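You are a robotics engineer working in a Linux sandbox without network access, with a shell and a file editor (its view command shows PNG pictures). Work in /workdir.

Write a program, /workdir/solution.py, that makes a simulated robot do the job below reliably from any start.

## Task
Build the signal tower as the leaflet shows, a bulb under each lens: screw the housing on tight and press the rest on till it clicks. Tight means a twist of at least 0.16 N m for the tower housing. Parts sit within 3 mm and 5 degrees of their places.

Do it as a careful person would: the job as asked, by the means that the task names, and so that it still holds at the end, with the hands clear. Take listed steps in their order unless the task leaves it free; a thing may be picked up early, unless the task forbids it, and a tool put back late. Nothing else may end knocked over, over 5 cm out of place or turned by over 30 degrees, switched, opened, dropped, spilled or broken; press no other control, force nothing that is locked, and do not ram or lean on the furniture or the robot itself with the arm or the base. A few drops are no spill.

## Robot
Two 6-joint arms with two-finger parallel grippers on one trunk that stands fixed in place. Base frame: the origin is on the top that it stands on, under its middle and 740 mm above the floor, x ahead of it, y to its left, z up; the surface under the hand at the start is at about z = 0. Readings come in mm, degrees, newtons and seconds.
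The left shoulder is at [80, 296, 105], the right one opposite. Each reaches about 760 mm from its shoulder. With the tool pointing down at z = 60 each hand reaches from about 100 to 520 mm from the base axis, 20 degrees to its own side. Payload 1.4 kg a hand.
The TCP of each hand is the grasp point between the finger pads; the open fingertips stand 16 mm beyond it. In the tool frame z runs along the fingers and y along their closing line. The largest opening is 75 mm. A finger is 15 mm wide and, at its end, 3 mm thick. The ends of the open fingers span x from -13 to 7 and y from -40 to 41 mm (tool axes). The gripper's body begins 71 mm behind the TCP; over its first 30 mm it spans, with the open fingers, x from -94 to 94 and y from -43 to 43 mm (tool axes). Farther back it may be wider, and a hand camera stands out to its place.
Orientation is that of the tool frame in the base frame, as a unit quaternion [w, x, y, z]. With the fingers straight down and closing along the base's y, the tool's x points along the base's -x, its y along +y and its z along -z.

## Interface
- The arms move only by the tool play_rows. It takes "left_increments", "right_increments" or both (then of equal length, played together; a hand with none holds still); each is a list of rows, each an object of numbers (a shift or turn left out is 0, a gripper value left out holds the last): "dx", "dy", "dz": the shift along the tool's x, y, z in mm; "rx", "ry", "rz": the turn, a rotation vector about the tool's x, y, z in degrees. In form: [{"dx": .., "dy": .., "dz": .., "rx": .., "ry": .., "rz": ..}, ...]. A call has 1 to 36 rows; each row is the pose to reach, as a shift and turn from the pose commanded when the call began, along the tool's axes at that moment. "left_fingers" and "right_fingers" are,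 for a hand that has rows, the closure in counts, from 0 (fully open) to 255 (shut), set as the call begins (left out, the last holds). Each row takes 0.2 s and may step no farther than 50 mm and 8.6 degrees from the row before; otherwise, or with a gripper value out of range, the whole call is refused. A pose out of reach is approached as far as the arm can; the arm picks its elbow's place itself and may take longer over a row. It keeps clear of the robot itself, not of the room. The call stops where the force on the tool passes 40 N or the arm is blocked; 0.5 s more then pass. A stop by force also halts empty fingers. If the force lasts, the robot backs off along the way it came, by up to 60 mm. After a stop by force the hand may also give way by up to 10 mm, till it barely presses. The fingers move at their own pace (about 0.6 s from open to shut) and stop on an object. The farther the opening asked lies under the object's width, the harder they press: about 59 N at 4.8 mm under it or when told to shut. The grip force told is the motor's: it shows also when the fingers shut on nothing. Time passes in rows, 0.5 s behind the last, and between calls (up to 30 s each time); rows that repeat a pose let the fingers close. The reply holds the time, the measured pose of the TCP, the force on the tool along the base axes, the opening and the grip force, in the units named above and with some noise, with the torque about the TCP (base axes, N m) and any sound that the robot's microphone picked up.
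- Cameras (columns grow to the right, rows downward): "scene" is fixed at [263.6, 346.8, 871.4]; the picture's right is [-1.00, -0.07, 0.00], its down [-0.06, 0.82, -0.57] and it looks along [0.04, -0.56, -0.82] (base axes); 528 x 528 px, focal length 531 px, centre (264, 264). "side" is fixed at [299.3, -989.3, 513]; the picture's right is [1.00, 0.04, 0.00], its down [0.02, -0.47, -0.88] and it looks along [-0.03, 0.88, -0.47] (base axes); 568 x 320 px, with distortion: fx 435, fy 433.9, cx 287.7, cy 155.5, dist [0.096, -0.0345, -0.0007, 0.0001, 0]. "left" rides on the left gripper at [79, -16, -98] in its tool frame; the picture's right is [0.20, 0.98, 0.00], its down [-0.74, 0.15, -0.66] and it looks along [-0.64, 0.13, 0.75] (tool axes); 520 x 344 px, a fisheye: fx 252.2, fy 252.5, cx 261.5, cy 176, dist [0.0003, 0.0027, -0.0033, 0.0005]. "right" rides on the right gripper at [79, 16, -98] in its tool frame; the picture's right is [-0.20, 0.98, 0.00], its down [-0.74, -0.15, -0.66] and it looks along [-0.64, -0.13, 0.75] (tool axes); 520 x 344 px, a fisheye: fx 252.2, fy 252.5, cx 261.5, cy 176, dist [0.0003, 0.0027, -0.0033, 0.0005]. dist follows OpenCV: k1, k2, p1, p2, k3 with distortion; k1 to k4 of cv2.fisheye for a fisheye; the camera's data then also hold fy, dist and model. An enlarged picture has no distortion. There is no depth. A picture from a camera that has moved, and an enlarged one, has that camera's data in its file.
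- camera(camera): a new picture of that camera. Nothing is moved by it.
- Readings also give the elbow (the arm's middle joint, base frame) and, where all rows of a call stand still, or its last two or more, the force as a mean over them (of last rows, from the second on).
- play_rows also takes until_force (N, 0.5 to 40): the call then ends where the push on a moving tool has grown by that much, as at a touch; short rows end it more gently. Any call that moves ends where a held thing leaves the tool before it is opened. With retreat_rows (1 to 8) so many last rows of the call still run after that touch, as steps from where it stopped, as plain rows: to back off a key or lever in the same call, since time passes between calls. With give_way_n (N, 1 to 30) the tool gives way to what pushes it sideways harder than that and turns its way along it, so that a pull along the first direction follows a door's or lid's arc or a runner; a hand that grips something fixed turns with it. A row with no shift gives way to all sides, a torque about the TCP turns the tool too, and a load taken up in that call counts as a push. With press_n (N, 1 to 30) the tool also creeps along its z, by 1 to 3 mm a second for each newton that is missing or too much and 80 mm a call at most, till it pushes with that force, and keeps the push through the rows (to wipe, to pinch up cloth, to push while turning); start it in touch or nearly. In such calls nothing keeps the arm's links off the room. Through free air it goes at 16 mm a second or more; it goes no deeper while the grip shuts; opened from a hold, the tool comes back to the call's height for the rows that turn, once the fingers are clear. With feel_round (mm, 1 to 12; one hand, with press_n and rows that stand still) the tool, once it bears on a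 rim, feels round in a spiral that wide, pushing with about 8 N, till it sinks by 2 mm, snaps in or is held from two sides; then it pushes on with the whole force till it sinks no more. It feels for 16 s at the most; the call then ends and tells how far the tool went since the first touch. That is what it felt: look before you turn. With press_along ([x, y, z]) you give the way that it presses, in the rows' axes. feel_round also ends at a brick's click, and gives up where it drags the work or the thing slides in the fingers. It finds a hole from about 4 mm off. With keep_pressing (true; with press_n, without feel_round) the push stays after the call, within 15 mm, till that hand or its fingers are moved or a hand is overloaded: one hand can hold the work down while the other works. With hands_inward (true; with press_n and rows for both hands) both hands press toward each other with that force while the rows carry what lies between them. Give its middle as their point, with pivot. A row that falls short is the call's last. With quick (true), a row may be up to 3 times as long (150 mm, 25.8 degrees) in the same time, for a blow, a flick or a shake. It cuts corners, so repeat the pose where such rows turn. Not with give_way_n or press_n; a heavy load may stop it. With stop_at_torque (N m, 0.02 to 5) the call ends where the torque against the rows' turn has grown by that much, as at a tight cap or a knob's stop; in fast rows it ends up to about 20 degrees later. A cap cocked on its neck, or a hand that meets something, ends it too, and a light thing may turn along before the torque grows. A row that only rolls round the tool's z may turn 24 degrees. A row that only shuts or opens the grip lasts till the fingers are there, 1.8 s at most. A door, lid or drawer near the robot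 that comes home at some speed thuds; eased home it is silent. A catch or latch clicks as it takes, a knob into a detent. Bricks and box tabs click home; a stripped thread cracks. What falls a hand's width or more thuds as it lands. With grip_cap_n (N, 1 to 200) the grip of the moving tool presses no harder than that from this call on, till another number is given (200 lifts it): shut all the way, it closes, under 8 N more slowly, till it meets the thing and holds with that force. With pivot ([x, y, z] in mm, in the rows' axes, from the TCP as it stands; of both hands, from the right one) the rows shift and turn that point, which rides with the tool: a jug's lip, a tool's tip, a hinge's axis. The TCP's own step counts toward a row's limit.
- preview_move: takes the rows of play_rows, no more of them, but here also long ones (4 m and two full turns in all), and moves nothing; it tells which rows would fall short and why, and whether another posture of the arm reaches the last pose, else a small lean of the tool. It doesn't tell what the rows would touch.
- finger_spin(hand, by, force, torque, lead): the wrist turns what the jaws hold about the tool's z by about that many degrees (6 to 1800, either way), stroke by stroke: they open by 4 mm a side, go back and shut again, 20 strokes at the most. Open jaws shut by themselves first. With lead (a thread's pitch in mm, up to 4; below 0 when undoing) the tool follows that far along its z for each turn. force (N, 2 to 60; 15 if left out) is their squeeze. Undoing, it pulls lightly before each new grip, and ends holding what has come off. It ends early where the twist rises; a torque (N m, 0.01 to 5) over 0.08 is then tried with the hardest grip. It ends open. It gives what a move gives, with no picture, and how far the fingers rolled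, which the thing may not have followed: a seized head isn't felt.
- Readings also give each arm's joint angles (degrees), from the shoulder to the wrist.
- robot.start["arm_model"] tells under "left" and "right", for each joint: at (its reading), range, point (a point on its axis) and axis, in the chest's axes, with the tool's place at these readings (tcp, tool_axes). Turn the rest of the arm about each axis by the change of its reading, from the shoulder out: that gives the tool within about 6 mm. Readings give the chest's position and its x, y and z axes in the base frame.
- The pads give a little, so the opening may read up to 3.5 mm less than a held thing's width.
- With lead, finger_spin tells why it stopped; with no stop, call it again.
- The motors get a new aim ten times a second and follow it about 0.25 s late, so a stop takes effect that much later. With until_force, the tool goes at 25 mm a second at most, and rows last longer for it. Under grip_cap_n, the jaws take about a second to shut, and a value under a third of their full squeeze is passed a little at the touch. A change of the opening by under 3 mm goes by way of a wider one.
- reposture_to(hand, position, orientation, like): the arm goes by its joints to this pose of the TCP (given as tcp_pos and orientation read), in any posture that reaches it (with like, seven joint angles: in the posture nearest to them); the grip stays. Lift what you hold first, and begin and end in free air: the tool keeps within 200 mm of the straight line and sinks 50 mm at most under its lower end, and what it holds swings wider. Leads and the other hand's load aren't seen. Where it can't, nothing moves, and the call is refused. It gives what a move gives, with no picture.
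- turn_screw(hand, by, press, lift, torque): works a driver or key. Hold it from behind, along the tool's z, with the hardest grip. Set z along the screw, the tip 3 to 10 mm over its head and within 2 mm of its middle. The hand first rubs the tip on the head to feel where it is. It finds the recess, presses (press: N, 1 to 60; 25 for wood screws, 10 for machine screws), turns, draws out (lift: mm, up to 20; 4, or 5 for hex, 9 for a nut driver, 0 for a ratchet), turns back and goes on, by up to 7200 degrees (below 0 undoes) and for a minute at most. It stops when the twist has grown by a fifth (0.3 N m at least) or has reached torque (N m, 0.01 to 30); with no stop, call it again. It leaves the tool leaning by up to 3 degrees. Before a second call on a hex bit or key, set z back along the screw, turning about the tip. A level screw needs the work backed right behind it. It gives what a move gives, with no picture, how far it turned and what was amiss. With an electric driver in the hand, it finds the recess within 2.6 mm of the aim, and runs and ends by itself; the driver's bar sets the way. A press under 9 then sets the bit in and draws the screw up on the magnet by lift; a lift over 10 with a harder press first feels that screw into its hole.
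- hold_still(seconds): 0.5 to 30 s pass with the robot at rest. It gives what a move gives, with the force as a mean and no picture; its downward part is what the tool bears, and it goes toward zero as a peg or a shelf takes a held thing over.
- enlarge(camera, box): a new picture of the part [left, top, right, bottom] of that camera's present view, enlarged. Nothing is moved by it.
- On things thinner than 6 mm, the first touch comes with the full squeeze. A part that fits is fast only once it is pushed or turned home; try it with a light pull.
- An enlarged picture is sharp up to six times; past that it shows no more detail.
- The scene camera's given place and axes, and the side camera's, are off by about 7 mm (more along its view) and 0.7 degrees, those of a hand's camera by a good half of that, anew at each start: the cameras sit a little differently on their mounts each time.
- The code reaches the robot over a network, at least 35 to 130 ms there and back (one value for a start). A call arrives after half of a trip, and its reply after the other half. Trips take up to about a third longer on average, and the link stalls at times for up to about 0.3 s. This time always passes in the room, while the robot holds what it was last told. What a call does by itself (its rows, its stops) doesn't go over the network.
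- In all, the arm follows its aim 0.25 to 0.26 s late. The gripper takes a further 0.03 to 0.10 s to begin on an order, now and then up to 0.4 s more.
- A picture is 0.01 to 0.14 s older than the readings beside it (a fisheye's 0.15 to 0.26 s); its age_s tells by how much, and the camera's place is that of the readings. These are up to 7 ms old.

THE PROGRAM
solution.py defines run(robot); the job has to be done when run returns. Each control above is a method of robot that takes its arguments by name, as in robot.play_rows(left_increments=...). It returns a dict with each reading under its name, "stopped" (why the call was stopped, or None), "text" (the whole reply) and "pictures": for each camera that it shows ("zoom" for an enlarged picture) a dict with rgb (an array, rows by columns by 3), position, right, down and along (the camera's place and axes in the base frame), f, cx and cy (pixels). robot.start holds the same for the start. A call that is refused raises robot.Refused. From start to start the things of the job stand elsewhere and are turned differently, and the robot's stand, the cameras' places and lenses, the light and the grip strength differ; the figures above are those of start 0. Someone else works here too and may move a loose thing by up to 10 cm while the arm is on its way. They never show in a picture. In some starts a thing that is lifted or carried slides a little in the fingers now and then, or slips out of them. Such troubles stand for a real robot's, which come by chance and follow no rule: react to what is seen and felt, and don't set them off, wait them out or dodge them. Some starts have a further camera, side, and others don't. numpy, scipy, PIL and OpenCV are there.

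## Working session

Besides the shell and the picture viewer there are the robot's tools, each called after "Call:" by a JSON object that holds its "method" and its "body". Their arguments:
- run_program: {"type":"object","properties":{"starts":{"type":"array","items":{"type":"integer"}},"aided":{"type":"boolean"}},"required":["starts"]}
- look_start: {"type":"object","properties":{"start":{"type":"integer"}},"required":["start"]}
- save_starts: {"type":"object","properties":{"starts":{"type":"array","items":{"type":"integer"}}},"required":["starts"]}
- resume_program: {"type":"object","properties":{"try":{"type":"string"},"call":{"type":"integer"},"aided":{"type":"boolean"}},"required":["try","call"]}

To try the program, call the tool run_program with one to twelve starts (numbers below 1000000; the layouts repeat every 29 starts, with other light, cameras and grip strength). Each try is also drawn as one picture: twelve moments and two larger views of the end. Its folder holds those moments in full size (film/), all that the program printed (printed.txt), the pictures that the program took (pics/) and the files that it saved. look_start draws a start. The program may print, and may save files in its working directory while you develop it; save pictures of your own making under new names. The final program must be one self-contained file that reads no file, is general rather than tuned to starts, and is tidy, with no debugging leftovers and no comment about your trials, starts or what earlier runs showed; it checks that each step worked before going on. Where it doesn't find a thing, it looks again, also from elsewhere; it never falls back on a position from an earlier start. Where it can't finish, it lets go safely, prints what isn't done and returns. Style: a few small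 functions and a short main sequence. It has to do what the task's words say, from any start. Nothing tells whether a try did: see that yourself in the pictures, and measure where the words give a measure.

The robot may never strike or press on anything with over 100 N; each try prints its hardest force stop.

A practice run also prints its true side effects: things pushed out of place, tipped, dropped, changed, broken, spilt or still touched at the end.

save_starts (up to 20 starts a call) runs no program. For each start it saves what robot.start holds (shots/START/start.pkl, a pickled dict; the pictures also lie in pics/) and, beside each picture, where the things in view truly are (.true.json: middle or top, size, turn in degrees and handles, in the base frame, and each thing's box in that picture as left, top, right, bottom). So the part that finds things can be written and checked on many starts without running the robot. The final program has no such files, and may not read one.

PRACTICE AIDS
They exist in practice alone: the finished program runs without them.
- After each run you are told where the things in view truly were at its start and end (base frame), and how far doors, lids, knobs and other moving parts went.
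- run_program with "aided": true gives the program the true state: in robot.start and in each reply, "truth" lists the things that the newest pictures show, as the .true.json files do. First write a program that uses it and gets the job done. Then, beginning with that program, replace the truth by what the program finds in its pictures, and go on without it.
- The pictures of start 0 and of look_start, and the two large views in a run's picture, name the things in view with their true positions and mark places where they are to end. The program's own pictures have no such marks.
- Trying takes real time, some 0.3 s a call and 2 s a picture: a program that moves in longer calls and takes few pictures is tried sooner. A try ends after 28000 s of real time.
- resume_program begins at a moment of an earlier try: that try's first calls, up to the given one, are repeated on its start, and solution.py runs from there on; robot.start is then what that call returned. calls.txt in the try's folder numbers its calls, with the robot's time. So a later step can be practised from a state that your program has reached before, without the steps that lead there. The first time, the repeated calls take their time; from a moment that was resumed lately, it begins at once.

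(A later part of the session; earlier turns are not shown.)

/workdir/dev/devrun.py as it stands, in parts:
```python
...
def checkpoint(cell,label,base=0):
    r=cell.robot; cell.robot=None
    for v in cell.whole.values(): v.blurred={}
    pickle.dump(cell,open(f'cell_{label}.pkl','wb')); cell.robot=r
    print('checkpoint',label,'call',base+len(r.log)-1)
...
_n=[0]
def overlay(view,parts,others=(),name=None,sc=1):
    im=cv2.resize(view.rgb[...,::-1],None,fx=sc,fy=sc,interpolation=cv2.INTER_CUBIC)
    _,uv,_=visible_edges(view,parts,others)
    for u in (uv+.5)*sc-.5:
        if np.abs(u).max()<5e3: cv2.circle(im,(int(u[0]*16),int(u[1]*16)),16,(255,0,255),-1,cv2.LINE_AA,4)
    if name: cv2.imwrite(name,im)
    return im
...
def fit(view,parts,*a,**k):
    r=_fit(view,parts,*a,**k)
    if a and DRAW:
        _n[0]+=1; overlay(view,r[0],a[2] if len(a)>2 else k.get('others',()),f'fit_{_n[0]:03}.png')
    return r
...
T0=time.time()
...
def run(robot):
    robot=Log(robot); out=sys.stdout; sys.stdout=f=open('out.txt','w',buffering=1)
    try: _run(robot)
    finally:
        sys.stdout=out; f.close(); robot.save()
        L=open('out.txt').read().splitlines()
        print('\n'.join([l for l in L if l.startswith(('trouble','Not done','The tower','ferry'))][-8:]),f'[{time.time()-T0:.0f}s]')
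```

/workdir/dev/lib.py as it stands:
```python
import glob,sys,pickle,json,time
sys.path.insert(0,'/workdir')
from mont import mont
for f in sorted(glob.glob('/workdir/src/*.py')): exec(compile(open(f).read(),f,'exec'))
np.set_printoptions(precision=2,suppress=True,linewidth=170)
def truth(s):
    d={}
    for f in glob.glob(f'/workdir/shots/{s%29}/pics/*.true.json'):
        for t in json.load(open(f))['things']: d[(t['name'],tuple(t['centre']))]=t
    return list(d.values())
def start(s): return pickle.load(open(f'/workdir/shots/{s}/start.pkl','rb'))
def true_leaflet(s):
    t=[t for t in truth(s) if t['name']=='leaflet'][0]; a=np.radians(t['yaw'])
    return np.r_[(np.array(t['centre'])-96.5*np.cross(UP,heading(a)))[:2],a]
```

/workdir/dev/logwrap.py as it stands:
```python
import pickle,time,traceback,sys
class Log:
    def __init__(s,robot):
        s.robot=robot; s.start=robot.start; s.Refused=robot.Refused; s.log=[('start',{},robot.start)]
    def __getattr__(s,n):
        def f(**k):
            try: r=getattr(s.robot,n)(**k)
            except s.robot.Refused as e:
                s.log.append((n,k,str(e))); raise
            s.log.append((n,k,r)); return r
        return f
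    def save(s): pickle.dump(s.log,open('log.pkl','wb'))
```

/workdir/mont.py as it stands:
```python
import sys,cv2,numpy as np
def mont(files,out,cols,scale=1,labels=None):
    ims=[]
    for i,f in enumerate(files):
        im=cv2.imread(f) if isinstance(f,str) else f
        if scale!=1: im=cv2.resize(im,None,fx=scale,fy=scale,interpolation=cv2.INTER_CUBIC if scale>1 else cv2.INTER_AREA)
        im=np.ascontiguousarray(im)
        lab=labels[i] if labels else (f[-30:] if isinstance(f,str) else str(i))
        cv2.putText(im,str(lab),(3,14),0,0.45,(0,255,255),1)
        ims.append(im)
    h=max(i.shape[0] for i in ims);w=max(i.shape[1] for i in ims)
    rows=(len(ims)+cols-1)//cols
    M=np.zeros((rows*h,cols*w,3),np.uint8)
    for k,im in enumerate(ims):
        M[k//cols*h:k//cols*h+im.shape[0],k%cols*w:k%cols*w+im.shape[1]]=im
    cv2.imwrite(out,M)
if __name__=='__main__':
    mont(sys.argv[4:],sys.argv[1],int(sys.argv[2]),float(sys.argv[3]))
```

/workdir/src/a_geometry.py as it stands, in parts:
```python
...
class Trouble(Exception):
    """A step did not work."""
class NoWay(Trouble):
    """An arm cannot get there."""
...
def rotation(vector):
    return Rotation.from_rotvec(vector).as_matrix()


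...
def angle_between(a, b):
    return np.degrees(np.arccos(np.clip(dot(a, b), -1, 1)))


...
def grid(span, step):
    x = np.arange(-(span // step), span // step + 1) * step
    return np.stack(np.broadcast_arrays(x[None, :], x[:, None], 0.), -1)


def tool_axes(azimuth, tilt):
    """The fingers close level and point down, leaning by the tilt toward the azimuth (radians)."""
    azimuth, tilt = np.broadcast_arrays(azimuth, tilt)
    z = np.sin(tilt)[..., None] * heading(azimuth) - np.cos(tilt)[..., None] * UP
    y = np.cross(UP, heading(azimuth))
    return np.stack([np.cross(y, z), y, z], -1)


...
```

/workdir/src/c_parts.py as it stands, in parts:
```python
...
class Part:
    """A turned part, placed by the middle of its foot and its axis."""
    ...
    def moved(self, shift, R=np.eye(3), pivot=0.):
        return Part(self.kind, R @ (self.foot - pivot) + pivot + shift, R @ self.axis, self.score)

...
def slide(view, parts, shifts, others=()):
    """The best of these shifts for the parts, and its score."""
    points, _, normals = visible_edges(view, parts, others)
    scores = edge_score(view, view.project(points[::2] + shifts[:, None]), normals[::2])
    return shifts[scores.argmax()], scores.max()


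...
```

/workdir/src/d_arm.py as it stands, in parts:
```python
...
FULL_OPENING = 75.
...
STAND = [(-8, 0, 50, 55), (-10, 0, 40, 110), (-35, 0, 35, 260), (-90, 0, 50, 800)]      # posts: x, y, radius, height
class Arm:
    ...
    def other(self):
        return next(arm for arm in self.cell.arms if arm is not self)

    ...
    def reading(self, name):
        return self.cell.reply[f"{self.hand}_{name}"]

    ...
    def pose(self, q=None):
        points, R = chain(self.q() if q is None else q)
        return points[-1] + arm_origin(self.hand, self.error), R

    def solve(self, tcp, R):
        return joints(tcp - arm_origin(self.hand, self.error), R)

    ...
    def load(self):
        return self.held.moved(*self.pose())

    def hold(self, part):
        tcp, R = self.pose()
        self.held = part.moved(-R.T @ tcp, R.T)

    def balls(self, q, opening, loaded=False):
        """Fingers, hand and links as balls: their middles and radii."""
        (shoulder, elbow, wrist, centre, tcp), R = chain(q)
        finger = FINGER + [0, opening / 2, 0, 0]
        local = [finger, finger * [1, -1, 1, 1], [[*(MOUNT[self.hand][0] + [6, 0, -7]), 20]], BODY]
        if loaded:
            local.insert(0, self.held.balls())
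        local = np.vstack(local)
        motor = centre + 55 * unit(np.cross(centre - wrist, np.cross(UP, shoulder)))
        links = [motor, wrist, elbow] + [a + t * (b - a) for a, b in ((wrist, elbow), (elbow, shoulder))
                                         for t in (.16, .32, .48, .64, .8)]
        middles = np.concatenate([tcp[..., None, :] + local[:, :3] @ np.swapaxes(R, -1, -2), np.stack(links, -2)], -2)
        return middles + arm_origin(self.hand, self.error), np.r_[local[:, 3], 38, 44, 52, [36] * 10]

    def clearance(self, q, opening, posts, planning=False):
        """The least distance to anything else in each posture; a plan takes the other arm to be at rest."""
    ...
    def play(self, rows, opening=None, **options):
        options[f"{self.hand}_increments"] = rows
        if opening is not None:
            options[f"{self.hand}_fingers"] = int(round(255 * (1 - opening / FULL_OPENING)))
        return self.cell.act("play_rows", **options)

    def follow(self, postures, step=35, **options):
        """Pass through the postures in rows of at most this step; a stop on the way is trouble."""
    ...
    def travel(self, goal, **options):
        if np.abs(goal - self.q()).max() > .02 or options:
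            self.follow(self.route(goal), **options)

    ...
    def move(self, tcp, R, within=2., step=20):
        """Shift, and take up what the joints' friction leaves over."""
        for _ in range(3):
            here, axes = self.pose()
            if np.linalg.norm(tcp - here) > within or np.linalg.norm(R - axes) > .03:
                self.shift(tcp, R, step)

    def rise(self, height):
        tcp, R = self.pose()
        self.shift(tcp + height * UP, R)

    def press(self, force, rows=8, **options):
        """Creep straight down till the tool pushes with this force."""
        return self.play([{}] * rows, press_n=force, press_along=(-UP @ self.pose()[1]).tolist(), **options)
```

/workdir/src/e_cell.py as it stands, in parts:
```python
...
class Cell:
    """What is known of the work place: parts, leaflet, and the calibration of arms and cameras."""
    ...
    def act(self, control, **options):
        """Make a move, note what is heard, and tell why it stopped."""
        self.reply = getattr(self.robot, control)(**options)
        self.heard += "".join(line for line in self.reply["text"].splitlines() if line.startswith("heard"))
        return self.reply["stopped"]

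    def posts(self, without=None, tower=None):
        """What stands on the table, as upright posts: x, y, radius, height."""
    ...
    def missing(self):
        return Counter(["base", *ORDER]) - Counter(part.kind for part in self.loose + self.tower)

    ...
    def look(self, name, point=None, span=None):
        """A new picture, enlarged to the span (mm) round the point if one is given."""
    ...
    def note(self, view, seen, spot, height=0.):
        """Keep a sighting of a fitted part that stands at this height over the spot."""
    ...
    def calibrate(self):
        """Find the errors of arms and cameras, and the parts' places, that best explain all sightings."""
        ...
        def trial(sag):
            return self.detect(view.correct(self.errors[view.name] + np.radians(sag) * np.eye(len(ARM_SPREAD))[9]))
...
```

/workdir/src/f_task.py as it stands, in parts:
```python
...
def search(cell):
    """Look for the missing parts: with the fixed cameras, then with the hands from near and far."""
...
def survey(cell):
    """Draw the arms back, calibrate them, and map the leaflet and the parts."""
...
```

Call:
{"method": "resume_program", "body": {"try": "016_start14", "call": 45, "aided": true}}

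```text
start 14: the program ran to its end; ended at 221 s after 44 calls; force stops 0; side effects: tower housing is still touched; picture: runs/018_start14/film.png
truly, at the start (base frame, mm): tower housing middle [249.0, 247.0, 21.0], turned -4.0 degrees; led bulb middle [610.0, 313.0, 13.0], turned -157.0 degrees; lens middle [207.0, 48.0, 21.0], turned 125.0 degrees; led bulb middle [445.0, 291.0, 13.0], turned 76.0 degrees; lens middle [503.0, 223.0, 21.0], turned -176.0 degrees; led bulb middle [370.0, 498.0, 13.0], turned -165.0 degrees; lens middle [296.0, 162.0, 21.0], turned 82.0 degrees; led bulb middle [608.0, 258.0, 13.0], turned -22.0 degrees; lens middle [694.0, 341.0, 21.0], turned 160.0 degrees; buzzer middle [264.0, 366.0, 16.0], turned 177.0 degrees; tower cap middle [639.0, 413.0, 10.0], turned -175.0 degrees; leaflet middle [590.0, 37.0, 133.0], turned -138.0 degrees
truly, at the end (base frame, mm): tower housing middle [354.0, 212.0, 29.0], turned -12.0 degrees; led bulb middle [610.0, 313.0, 13.0], turned -157.0 degrees; lens middle [207.0, 48.0, 21.0], turned 125.0 degrees; led bulb middle [445.0, 291.0, 13.0], turned 76.0 degrees; lens middle [503.0, 223.0, 21.0], turned -176.0 degrees; led bulb middle [370.0, 498.0, 13.0], turned -165.0 degrees; lens middle [327.0, 60.0, 21.0], turned 72.0 degrees; led bulb middle [608.0, 258.0, 13.0], turned -22.0 degrees; lens middle [694.0, 341.0, 21.0], turned 160.0 degrees; buzzer middle [264.0, 366.0, 16.0], turned 177.0 degrees; tower cap middle [639.0, 413.0, 10.0], turned -175.0 degrees; leaflet middle [590.0, 37.0, 133.0], turned -138.0 degrees
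 41. 41. 41. 41. 41. 41. 41. 41. 41. 41. 41. 41. 41. 41. 41. 41. 41. 41. 41. 41. 41. 41. 41. 41. 41. 41. 41. 41. 41.]
turn 136.6 [355.51 211.85  31.38] -18.1 48.4 [5.2, -0.3, 2.7] [0.03, 1.06, 0.04] None [(-101.0, [354.0, 212.0, 32.0])]
back 146.8 [355.42 211.85  30.18] 162.2 48.7 [2.6, -0.7, 0.1] [0.12, 0.35, -0.05] None [(-101.0, [354.0, 212.0, 32.0])]
turn 154.1 [356.06 213.35  29.  ] -17.5 48.7 [4.8, 0.0, 5.3] [-0.02, 1.01, 0.07] None [(80.0, [354.0, 212.0, 31.0])]
back 164.2 [355.68 212.13  30.82] 161.6 48.7 [-0.3, -0.9, 0.0] [0.07, 0.08, -0.01] None [(80.0, [354.0, 212.0, 31.0])]
turn 171.3 [356.36 214.2   29.43] -18.0 48.7 [4.5, 0.7, 3.7] [-0.15, 0.63, 0.01] None [(-99.0, [354.0, 212.0, 30.0])]
back 181.4 [355.69 212.41  28.56] 162.2 48.7 [0.2, -0.9, -0.2] [0.05, 0.19, -0.05] None [(-99.0, [354.0, 212.0, 30.0])]
turn 188.7 [355.98 213.35  27.42] -17.7 48.7 [3.1, -0.1, 2.5] [0.06, 0.26, 0.03] None [(81.0, [354.0, 212.0, 29.0])]
back 198.8 [355.3  211.07  29.46] 161.9 48.7 [0.2, -1.1, 0.8] [0.04, 0.22, 0.03] None [(81.0, [354.0, 212.0, 29.0])]
the left arm was stopped: stopped in row 15 (left hand): the torque grew by the amount asked; the commanded pose is now the measured one
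turn 202.9 [352.86 213.55  28.99] 75.4 48.7 [-2.8, 0.4, 0.7] [0.05, -0.1, -0.25] stopped in row 15 (left hand): the torque grew by the amount asked; the commanded pose is now the measured one [(-5.0, [354.0, 212.0, 29.0])]
back 209.9 [355.67 212.56  29.39] 162.2 48.7 [-2.0, 0.1, -0.3] [-0.06, -0.24, 0.02] None [(-5.0, [354.0, 212.0, 29.0])]
the left arm was stopped: stopped in row 3 (left hand): the torque grew by the amount asked; the commanded pose is now the measured one
turn 211.0 [355.37 211.67  29.37] 159.3 48.7 [3.5, -0.1, 3.0] [0.1, 0.61, -0.26] stopped in row 3 (left hand): the torque grew by the amount asked; the commanded pose is now the measured one [(-8.0, [354.0, 212.0, 29.0])]
back 215.6 [355.5  211.72  29.78] 162.2 48.7 [0.8, -0.4, -0.4] [0.02, -0.01, 0.0] None [(-8.0, [354.0, 212.0, 29.0])]
the left arm was stopped: stopped in row 3 (left hand): the torque grew by the amount asked; the commanded pose is now the measured one
turn 216.8 [355.49 212.59  29.85] 158.4 48.7 [2.6, 0.3, 1.8] [-0.06, 0.03, -0.23] stopped in row 3 (left hand): the torque grew by the amount asked; the commanded pose is now the measured one [(-12.0, [354.0, 212.0, 29.0])]
back 221.1 [355.68 212.35  29.68] 162.5 48.7 [2.8, -0.6, 1.5] [0.18, 0.92, -0.23] None [(-12.0, [354.0, 212.0, 29.0])]
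```

```bash
cd /workdir && cp -r src /tmp/src_016 && cat > src/g_plan.py <<'E'

# ---------------------------------------------------------------- choosing grips

TIP = np.array([0., 0., 12.])       # the point between the fingertips that a part's axis runs through
GRIP_HEIGHT = {"cap": 7.5, "buzzer": 13}
SOCKET_DEPTH = 6.3
TILTS = np.radians([22, 28, 15, 35, 8, 0, 42, 48])
AZIMUTHS = np.radians(np.arange(0, 360, 10))


def gape(part):
    return min(2 * part.radius + 22, FULL_OPENING)


def grip_point(part):
    return part.foot + GRIP_HEIGHT.get(part.kind, 18) * UP


def seat(tower, kind):
    """A part of this kind in its place on top of the tower."""
    top = [part for part in tower if part.kind != "bulb"][-1]
    return Part(kind, top.foot + top.axis * (top.height - SOCKET_DEPTH if kind == "bulb" else top.outline[2, 1]), top.axis)


def headroom(part):
    """How far the hand rises to get its fingertips well over the part."""
    return part.height - (grip_point(part) - part.foot)[2] + 22


def approaches(arm, part, tilt, posts):
    """For each azimuth: the merit of coming down on the part from there, and the tool's axes."""
    R = tool_axes(AZIMUTHS, tilt)
    q = arm.solve(grip_point(part) - R @ TIP + np.linspace(0, headroom(part), 3)[:, None, None] * UP, R)
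    leeway = arm.leeway(q).min(0)
    merits, free = np.full(len(R), -np.inf), leeway > 0
    if free.any():
        gaps = arm.clearance(q[:, free], gape(part), posts, planning=True).min(0)
        costs = 40 / np.maximum(gaps, .01) + 15 / leeway[free] + 2 * q[0, free, 5] ** 2 + 8 * (tilt - TILTS[0]) ** 2
        merits[free] = np.where(gaps > 2.5, -costs, -np.inf)
    return merits, R


def stance(arm, part, tilt, posts):
    """The best way for the hand to come down on a part: its merit and the tool's axes."""
    merits, R = approaches(arm, part, tilt, posts)
    return merits.max(), R[merits.argmax()]


def grips(cell, part, posts, tilts=TILTS):
    """The ways to take a part: merit, arm and tilt."""
    ways = [(stance(arm, part, tilt, posts)[0], arm, tilt) for arm in cell.arms for tilt in tilts]
    return [way for way in ways if way[0] > -np.inf]


def best_grip(ways, target, posts):
    """Of these ways to hold a part, the best to bring it to the target with, or None."""
    ways = [(merit + stance(arm, target, tilt, posts)[0], arm, tilt) for merit, arm, tilt in ways]
    return max((way for way in ways if way[0] > -np.inf), key=lambda way: way[0], default=None)


def grip_for_tower(cell, part, tower, without=None):
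    """The best way to put a part straight on this tower, or None."""
    ways = grips(cell, part, cell.posts(without or part, tower), TILTS[TILTS < np.radians(40)])
    return best_grip(ways, seat(tower, part.kind), cell.posts(without or part, []))


def free_spots(cell, part):
    """Places of bare table with room round them, the nearest and roomiest first."""
    spots = (grid(480, 30) + [330, 0, 0]).reshape(-1, 3)
    spots = spots[cKDTree(cell.cluttered).query(spots)[0] > part.radius + 20]
    spots = spots[np.linalg.norm(spots - cell.tower[0].foot, axis=1) > 135]
    posts = np.array([*cell.posts(part), *STAND[:2], *[(*at[:2], 90, 0) for at in SHOULDER.values()]])
    room = (np.linalg.norm(spots[:, None, :2] - posts[:, :2], axis=-1) - posts[:, 2]).min(1) - part.radius
    order = np.argsort(np.linalg.norm(spots - part.foot, axis=1) - 4 * np.minimum(room, 60))
    return spots[order[room[order] > 22]]


def landing(cell, part, ways, tower):
    """Arm and tilt out of these ways, and a spot on the table from which the part can go on this tower."""
    plans = []
    for spot in free_spots(cell, part) if ways else []:
        target = Part(part.kind, spot)
        way = best_grip(ways, target, cell.posts(part))
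        onward = way and grip_for_tower(cell, target, tower, part)
        if onward:
            plans.append((way[0] + onward[0] - len(plans) / 4, *way[1:], target))
        if len(plans) == 8:
            break
    if not plans:
        raise NoWay(f"the {part.kind} at {part.foot[:2].round()} cannot be brought within reach of the tower")
    return max(plans, key=lambda plan: plan[0])[1:]


def widest_stroke(cell):
    """The arm and the tool's axes for the widest free clockwise turn of the housing, up to half a turn."""
    strokes = []
    for arm in cell.arms:
        for tilt in sorted(TILTS):
            merits, R = (np.concatenate([a, a])[::-1] for a in approaches(arm, cell.tower[1], tilt, cell.posts(tower=[])))
            for count in range(4, 20):
                worst = np.lib.stride_tricks.sliding_window_view(merits, count).min(1)
                strokes.append((worst.max() + 1.5 * count - 20 * tilt, arm, R[worst.argmax():][:count]))
    merit, arm, R = max(strokes, key=lambda stroke: stroke[0])
    if merit == -np.inf:
        raise NoWay("there is no room to turn the housing")
    return arm, R


def in_turn(cell, kind):
    """The loose parts of a kind; those near the tower go first, before it grows in their way."""
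    parts = sorted((part for part in cell.loose if part.kind == kind), key=lambda part: -part.score)
    wanted = ORDER[len(cell.tower) - 1:].count(kind)
    return sorted(parts[:wanted], key=lambda part: np.linalg.norm(part.foot - cell.tower[0].foot))
E
cat > src/h_steps.py <<'E'

# ---------------------------------------------------------------- handling the parts

def sight(cell, arm, part, span, others=()):
    """The hand camera's view, and the part as it shows within the span of where it should be."""
    view = cell.look(arm.hand, part.middle, 60)
    shift = slide(view, [part], grid(span, span / 10).reshape(-1, 3), others)[0]
    (seen,), score = fit(view, [part.moved(shift)], 20, 3, others)
    print("  sight", part.kind, seen.foot - part.foot, round(score, 2))
    if score < .42:
        raise Trouble(f"the {part.kind} is not where it was")
    return view, seen


def hover(cell, arm, part, R):
    arm.other.travel(arm.other.rest)
    arm.travel(arm.solve(grip_point(part) - R @ TIP + headroom(part) * UP, R), opening=gape(part))


def descend(arm, part, R):
    """Bring the open fingers down on either side of the part."""
    arm.move(grip_point(part) - R @ TIP + headroom(part) * UP, R, 3)
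    arm.move(grip_point(part) - R @ TIP, R, 1.5, 10)


def fetch(cell, arm, part, tilt):
    """Take a part from the table."""
    R = stance(arm, part, tilt, cell.posts(part))[1]
    hover(cell, arm, part, R)
    cell.loose.remove(part)
    cell.note(*sight(cell, arm, part, 15), part)
    cell.calibrate()
    descend(arm, part, R)
    part = part.moved(.7 * (sight(cell, arm, part, 8)[1].middle - part.middle))
    arm.move(grip_point(part) - R @ TIP, R)
    arm.play([{}] * 3, opening=0)
    arm.hold(part)
    cell.heard = ""
    check_grip(arm)
    arm.rise(headroom(part))
    inspect_load(arm, cell.look(arm.hand, arm.load().middle, 55))


def check_grip(arm):
    if not arm.grips(arm.held):
        raise Trouble(f"the {arm.held.kind} is not in the fingers")


def inspect_load(arm, view, others=()):
    """Measure how the held part sits: it may have slid along the fingers or turned between them."""
    check_grip(arm)
    tcp, R = arm.pose()
    trials = []
    for angle in np.radians(np.arange(-24, 25, 6)):
        part = arm.load().moved(0, rotation(angle * R[:, 1]), tcp + R @ TIP)
        shift, score = slide(view, [part], grid(10, 1).reshape(-1, 3) @ R[:, [0, 2, 1]].T, others)
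        trials.append((score - .15 * abs(angle), part.moved(shift)))
    (part,), score = fit(view, [max(trials, key=lambda trial: trial[0])[1]], 4, 5, others)
    arm.hold(part)
    print("  held", arm.held.foot, arm.held.axis, round(score, 2), arm.reading("opening"))


def let_go(arm):
    """Open the fingers and lift them clear of the part."""
    part, arm.held = arm.held, None
    arm.play([{}] * 3, opening=gape(part))
    arm.rise(headroom(part))


def upright_at(arm, foot):
    """The tool's pose that brings the held part upright to this place."""
    (tcp, R), part = arm.pose(), arm.load()
    turn = rotation(np.cross(part.axis, UP))
    return foot + turn @ (tcp - part.foot), turn @ R


def carry(arm, target, height, posts):
    """Bring the held part this high above its target."""
    merit, R = stance(arm, target, arm.tilt(), posts)
    if merit == -np.inf:
        raise NoWay(f"the {arm.hand} hand cannot bring the {target.kind} there")
    R = rotation(np.cross(R @ arm.held.axis, UP)) @ R
    arm.travel(arm.solve(target.foot + height * UP - R @ arm.held.foot, R))


def set_down(cell, arm, target):
    """Stand the held part on the table."""
    carry(arm, target, 25, cell.posts())
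    inspect_load(arm, cell.look(arm.hand, arm.load().middle, 55))
    arm.shift(*upright_at(arm, target.foot + 6 * UP))
    arm.press(3)
    cell.loose.append(Part(target.kind, arm.load().foot * [1, 1, 0], UP, 1.))
    let_go(arm)


def ferry(cell, part, tower):
    """Move a part to a spot from which it can go on this tower."""
    arm, tilt, target = landing(cell, part, grips(cell, part, cell.posts(part)), tower)
    print("ferry", part.kind, part.foot, target.foot, arm.hand, round(np.degrees(tilt)))
    fetch(cell, arm, part, tilt)
    set_down(cell, arm, target)


def take(cell, kind):
    """Get a part of this kind into a hand that can put it on the tower."""
    for _ in range(3):
        if kind in cell.missing():
            search(cell)
        parts = in_turn(cell, kind)
        if not parts:
            raise NoWay(f"no {kind} was found")
        for part in parts:
            if way := grip_for_tower(cell, part, cell.tower):
                print("take", kind, part.foot, way[1].hand, round(np.degrees(way[2])), round(way[0], 1))
                fetch(cell, way[1], part, way[2])
                return way[1]
        ferry(cell, parts[0], cell.tower)
    raise NoWay(f"no hand can bring the {kind} to the tower")


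# ---------------------------------------------------------------- building the tower

def see_seat(cell, arm, span=3, learn=False):
    """Measure the held part and the top of the tower in one picture; gives the held part's seat as seen."""
    top = cell.tower[-2:]
    view = cell.look(arm.hand, (arm.load().middle + top[-1].middle) / 2, 65)
    inspect_load(arm, view, top)
    shift = slide(view, top, grid(span, span / 6).reshape(-1, 3), [arm.load()])[0]
    seen, score = fit(view, [part.moved(shift) for part in top], 3, 1, [arm.load()])
    print("  tower", seen[-1].foot - top[-1].foot, seen[-1].axis, round(score, 2))
    if score < .35:
        raise Trouble("the top of the tower does not show")
    if learn:
        widest = max((-1, 0), key=lambda i: top[i].radius)
        cell.note(view, seen[widest], cell.tower[0], top[widest].foot[2])
    return seat(seen, arm.held.kind)


def align(cell, arm, gap):
    """Steer the held part by sight until it hangs upright over its seat, this far above it."""
    for _ in range(4):
        goal = see_seat(cell, arm).foot + gap * UP
        miss = goal - arm.load().foot
        print("  miss", miss, round(angle_between(arm.load().axis, UP), 1))
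        if np.hypot(*miss[:2]) < 1.2 and abs(miss[2]) < 3 and angle_between(arm.load().axis, UP) < 2.5:
            return
        arm.shift(*upright_at(arm, goal), 8)


def bring_to_tower(cell, arm):
    """Bring the held part to just above where it begins to engage."""
    target = seat(cell.tower, arm.held.kind)
    top = cell.tower[-1].foot[2] + cell.tower[-1].height - target.foot[2]
    carry(arm, target, top + 15, cell.posts(tower=[]))
    target = see_seat(cell, arm, 9, learn=True)
    if np.hypot(*(target.foot - arm.load().foot)[:2]) > 3:
        arm.shift(*upright_at(arm, target.foot + (top + 12) * UP))
    gap = 16 if target.kind == "housing" else 11
    arm.shift(*upright_at(arm, target.foot + gap * UP), 10)
    cell.calibrate()
    align(cell, arm, gap)


def press_home(cell, arm):
    """Press the held part down till it clicks, or the housing till it rests on its thread; tells whether it did."""
    for options in ({"force": 8, "rows": 12}, {"force": 15, "feel_round": 4}):
        arm.press(**options)
        miss = arm.load().foot - seat(cell.tower, arm.held.kind).foot
        print("  pressed", cell.heard, arm.reading("force"), miss)
        miss = -see_seat(cell, arm).foot + arm.load().foot
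        print("  snapped" if "snap" in cell.heard else "  stuck", arm.held.kind, miss, len(cell.robot.log) - 1)
        if "snap" in cell.heard or arm.held.kind == "housing" and miss[2] < 8:
            return True
    return False


def add(cell, kind):
    """Put the next part on the tower."""
    arm = take(cell, kind)
    for _ in range(3):
        bring_to_tower(cell, arm)
        if press_home(cell, arm):
            cell.tower.append(seat(cell.tower, kind))
            return let_go(arm)
        arm.rise(20)
    raise Trouble(f"the {kind} did not go home")


def turn_housing(arm, stroke):
    """One stroke there and back; tells whether the twist rose to tight, and after how many degrees."""
    arm.play([{}] * 3, opening=0)
    check_grip(arm)
    before, tight = arm.pose()[1], False
    try:
        arm.follow(np.vstack([arm.q(), stroke[1:]]), stop_at_torque=.25, press_n=3)
    except Trouble as stop:
        tight = "torque grew" in str(stop)
    turn = angle_between(before[:, 1], arm.pose()[1][:, 1])
    print("  stroke", round(turn), tight, arm.reading("ft_torque"), arm.reading("force"), arm.load().foot)
    arm.play([{}] * 3, opening=2 * arm.held.radius + 14)
    arm.follow(np.vstack([arm.q(), stroke[min(int(turn / 10), len(stroke) - 1)::-1]]))
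    return tight, turn


def tighten(cell):
    """Screw the housing down till it stops by its twist, and does so again at once."""
    base, housing = cell.tower
    arm, R = widest_stroke(cell)
    print("tighten", arm.hand, len(R), angle_between(R[0, :, 2], -UP))
    hover(cell, arm, housing, R[0])
    cell.note(*sight(cell, arm, base, 9, [housing.moved(4 * UP)]), base)
    cell.calibrate()
    descend(arm, housing.moved(2 * UP), R[0])
    arm.hold(housing)
    stroke, stops = arm.solve(grip_point(housing) + 2 * UP - R @ TIP, R), 0
    for _ in range(150 // (len(R) - 1) + 3):
        tight, turn = turn_housing(arm, stroke)
        stops = tight * (1 + stops * (turn < 20))
        if stops == 2:
            break
    let_go(arm)
    gap = sight(cell, arm, housing, 3)[1].foot[2] - sight(cell, arm, base, 3, [housing])[1].foot[2] - housing.foot[2]
    print("  gap", gap)
    if stops < 2:
        raise Trouble("the housing did not get tight")


def clear_site(cell):
    """Move aside the parts that the growing tower would block."""
    tower, waiting = cell.tower[:1], {kind: in_turn(cell, kind) for kind in ORDER}
    for kind in ORDER:
        part = waiting[kind].pop(0) if waiting[kind] else None
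        if part and len(tower) > 1 and np.linalg.norm(part.foot - tower[0].foot) < 180:
            if all(way[0] < -12 for way in grips(cell, part, cell.posts(part, tower))):
                ferry(cell, part, tower)
        tower = tower + [seat(tower, kind)]


def recover(cell):
    """After trouble: rise clear, and stand a part that is still held on the table."""
    for arm in cell.arms:
        if arm.held and not (arm.grips(arm.held) and arm.held.kind in cell.missing()):
            arm.held = None
        if np.abs(arm.q() - arm.rest).max() > .1:
            if not arm.held:
                arm.play([{}] * 3, opening=FULL_OPENING)
            arm.rise(30)
        if arm.held:
            set_down(cell, arm, landing(cell, arm.load(), [(0, arm, arm.tilt())], cell.tower)[2])


def persist(cell, step, *arguments):
    """Do a step, and try it again after trouble."""
    for attempt in range(6):
        try:
            if attempt:
                recover(cell)
            return step(cell, *arguments)
        except Trouble as trouble:
            print(f"trouble: {trouble}")
    raise Trouble("it failed again and again")


def run(robot):
    cell = Cell(robot)
    try:
        survey(cell)
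        persist(cell, clear_site)
        for kind in ORDER:
            persist(cell, add, kind)
            if kind == "housing":
                persist(cell, tighten)
        print("The tower is built.")
    except Trouble as trouble:
        print(f"Not done: {', '.join(ORDER[max(len(cell.tower) - 1, 0):])} ({trouble}).")
        with suppress(Trouble):
            recover(cell)
    for arm in cell.arms:
        with suppress(Trouble):
            arm.travel(arm.rest)
E
python3 - <<'E'
import re
p='/workdir/src/d_arm.py'; s=open(p).read()
s=s.replace('''    def balls(self, q, opening, loaded=False):''','''    def grips(self, part):
        return abs(self.reading("opening") - 2 * part.radius + 1) < 4

    def tilt(self):
        """The tool's tilt at which the held part is upright."""
        return np.arctan2(-self.held.axis[0], -self.held.axis[2])

    def balls(self, q, opening, loaded=False):''')
open(p,'w').write(s)
p='/workdir/src/e_cell.py'; s=open(p).read()
s=s.replace('''        self.reply = getattr(self.robot, control)(**options)
''','''        try:
            self.reply = getattr(self.robot, control)(**options)
        except self.robot.Refused as refusal:
            raise Trouble(f"a move was refused: {refusal}") from refusal
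''')
open(p,'w').write(s)
E
cat dev/t14.py; ls dev; cat lay.py | head -30
```

```text
from lib import *
class Fake:
    def __init__(s,st): s.start=st
def name(p): return {'housing':'tower housing','bulb':'led bulb','cap':'tower cap','buzzer':'buzzer','base':'x'}.get(p.kind,'lens')
def report(c,T):
    o=[]
    for p in sorted(c.loose,key=lambda p:p.kind):
        d=[np.array(p.foot[:2])-t['centre'][:2] for t in T if t['name']==name(p)]
        d=min(d,key=np.linalg.norm) if d else p.foot[:2]
        o.append(f"{p.kind[:4]} {p.score:.2f} {d[0]:.0f},{d[1]:.0f}")
    print('   ',' | '.join(o))
if __name__=='__main__':
  for s in map(int,sys.argv[1:]):
    L=pickle.load(open(f'/workdir/runs/009_start{s}/log.pkl','rb')); T=truth(s)
    c=Cell(Fake(L[0][2])); print('start',s)
    for h in MOUNT: c.tcp_seen[h]=find_tcp([c.whole[h]])
    first=True
    for n,k,r in L[1:]:
        if isinstance(r,str): continue
        if 'left_tcp_pos' in r: c.reply=r
        if n not in('enlarge','camera'): continue
        t0=time.time(); nm=k['camera']
        v=View(nm,r['pictures'].get('zoom') or r['pictures'][nm]).correct(c.errors[nm])
        if n=='camera' and nm=='scene':
            sc,c.leaflet=find_leaflet([v]); print(' leaflet',round(sc,1),c.leaflet-true_leaflet(s),round(time.time()-t0,1)); c.leaflet=c.leaflet if sc>4.5 else None; continue
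        if nm!='scene' and first: report(c,T); first=False
        n0=len(c.sightings[nm]); c.study(v)
        if nm!='scene': print(' ',nm,len(c.sightings[nm])-n0,round(time.time()-t0,1),np.degrees(c.errors[nm][6:12]).round(1),end='')
    print(); report(c,T)
__pycache__
cam.py
devrun.py
fit.py
kin.py
lib.py
logwrap.py
mv.py
o1.txt
o2.txt
obs14.pkl
obs17.pkl
obs18.pkl
obs23.pkl
pose14.pkl
pose17.pkl
pose18.pkl
pose23.pkl
t1.py
t10.py
t11.py
t12.py
t13.py
t14.py
t15.py
t16.py
t2.py
t3.py
t4.py
t5.py
t6.py
t7.py
t8.py
t9.py
import json,glob,pickle,numpy as np
def things(s):
    d={}
    for f in glob.glob(f'shots/{s}/pics/*.true.json'):
        for t in json.load(open(f))['things']:
            d[(t['name'],tuple(t['centre']))]=t
    return list(d.values())
if __name__=='__main__':
  for s in range(40):
    if s==36: continue
    st=pickle.load(open(f'shots/{s}/start.pkl','rb'))
    T=things(s)
    print(s,list(st['pictures']),st['left_tcp_pos'],st['right_tcp_pos'],st['pictures']['scene']['position'],st['pictures']['scene']['f'], 'side' in st['pictures'] and st['pictures']['side']['position'])
    print('   ',' '.join(f"{t['name'].split()[-1][:4]}({t['centre'][0]:.0f},{t['centre'][1]:.0f}"+(f",{t['yaw']}" if t['name']=='leaflet' else '')+(f" tilt{t['tilt']}" if t['tilt'] else '')+")" for t in sorted(T,key=lambda t:t['name'])))
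```

```bash
cd /workdir && python3 - <<'E'
p='/workdir/dev/devrun.py'; s=open(p).read()
s=s.replace("def run(robot):","""_tighten=tighten
def tighten(cell):
    _tighten(cell); checkpoint(cell,'01t')
def run(robot):""")
s=s.replace("f'[{time.time()-T0:.0f}s]'","f'[{time.time()-T0:.0f}s cpu {time.process_time():.0f}]'")
s=s.replace("cv2.imwrite(name,im)","cv2.imwrite(name,im)").replace("f'fit_{_n[0]:03}.png'","f'fit_{_n[0]:03}.jpg'")
s=s.replace("'ferry'))][-8:]","))][-6:]").replace("'The tower',))","'The tower'))")
open(p,'w').write(s)
E
cat > solution.py <<'E'
import sys; sys.path.insert(0,'/workdir/dev')
from devrun import *
E
cat > dev/t17.py <<'E'
from lib import *
import __main__
for d,c in (('016_start14','00'),('016_start2','00')):
    import types
    m=types.ModuleType('devrun'); m.__dict__.update(globals()); sys.modules['devrun']=m
    cell=pickle.load(open(f'/workdir/runs/{d}/cell_{c}.pkl','rb'))
    cell.tower.append(seat(cell.tower,'housing'))
    t=time.time(); arm,R=widest_stroke(cell); print(arm.hand,len(R),angle_between(R[0,:,2],-UP),np.degrees(np.arctan2(R[:,1,1],R[:,0,1])).round(),time.time()-t)
    cell.tower.pop()
    for p in cell.loose:
        t=time.time(); w=grip_for_tower(cell,p,cell.tower); print(p.kind,w and (round(w[0],1),w[1].hand,np.degrees(w[2])),round(time.time()-t,2))
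    t=time.time(); print(landing(cell,p,grips(cell,p,cell.posts(p)),cell.tower),time.time()-t)
E
cd dev && python3 t17.py; df -h /workdir | tail -1; free -g | head -2
```

```text
left 19 0.0 [-170.  180.  170.  160.  150.  140.  130.  120.  110.  100.   90.   80.   70.   60.   50.   40.   30.   20.   10.] 0.15787696838378906
cap (np.float64(-7.7), 'left', np.float64(35.0)) 0.02
red None 0.01
green (np.float64(-4.3), 'left', np.float64(22.0)) 0.18
blue (np.float64(-4.2), 'left', np.float64(22.0)) 0.37
orange (np.float64(-5.1), 'left', np.float64(22.0)) 0.28
housing (np.float64(-4.7), 'left', np.float64(14.999999999999998)) 0.26
buzzer (np.float64(-4.8), 'left', np.float64(14.999999999999998)) 0.24
bulb (np.float64(-5.8), 'left', np.float64(28.0)) 0.06
bulb (np.float64(-3.9), 'left', np.float64(22.0)) 0.23
bulb (np.float64(-4.6), 'left', np.float64(22.0)) 0.18
bulb (np.float64(-5.7), 'left', np.float64(28.0)) 0.04
(<lib.Arm object at 0x7fc22c34b230>, np.float64(0.4886921905584123), <lib.Part object at 0x7fc22c35f6e0>) 0.7506177425384521
left 19 0.0 [140. 130. 120. 110. 100.  90.  80.  70.  60.  50.  40.  30.  20.  10.  -0. -10. -20. -30. -40.] 0.23131942749023438
green (np.float64(-4.2), 'left', np.float64(22.0)) 0.23
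cap (np.float64(-5.1), 'left', np.float64(14.999999999999998)) 0.22
orange (np.float64(-3.6), 'left', np.float64(28.0)) 0.27
blue (np.float64(-3.5), 'left', np.float64(28.0)) 0.22
housing (np.float64(-3.6), 'right', np.float64(22.0)) 0.12
buzzer (np.float64(-3.7), 'left', np.float64(22.0)) 0.17
bulb (np.float64(-3.1), 'left', np.float64(22.0)) 0.17
red (np.float64(-3.4), 'left', np.float64(22.0)) 0.24
bulb (np.float64(-3.1), 'left', np.float64(22.0)) 0.24
bulb (np.float64(-3.0), 'left', np.float64(22.0)) 0.26
bulb (np.float64(-3.5), 'right', np.float64(28.0)) 0.24
(<lib.Arm object at 0x7fc22be90c30>, np.float64(0.4886921905584123), <lib.Part object at 0x7fc22be95be0>) 4.822777986526489
/dev/vda        252G  2.9G   79G   4% /
               total        used        free      shared  buff/cache   available
Mem:               3           0           3           0           0           3
```

```bash
cd /workdir && cat > dev/logwrap.py <<'E'
import pickle
class Log:
    def __init__(s,robot):
        s.robot=robot; s.start=robot.start; s.Refused=robot.Refused; s.log=[]; s.f=open('log.pks','wb'); s.add(('start',{},robot.start))
    def add(s,x): s.log.append(None); pickle.dump(x,s.f); s.f.flush()
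    def __getattr__(s,n):
        def f(**k):
            try: r=getattr(s.robot,n)(**k)
            except s.robot.Refused as e:
                s.add((n,k,str(e))); raise
            s.add((n,k,r)); return r
        return f
    def save(s): s.f.close()
def load(path):
    L=[]
    with open(path,'rb') as f:
        try:
            while True: L.append(pickle.load(f))
        except EOFError: return L
E
```

```text
(no output)
```

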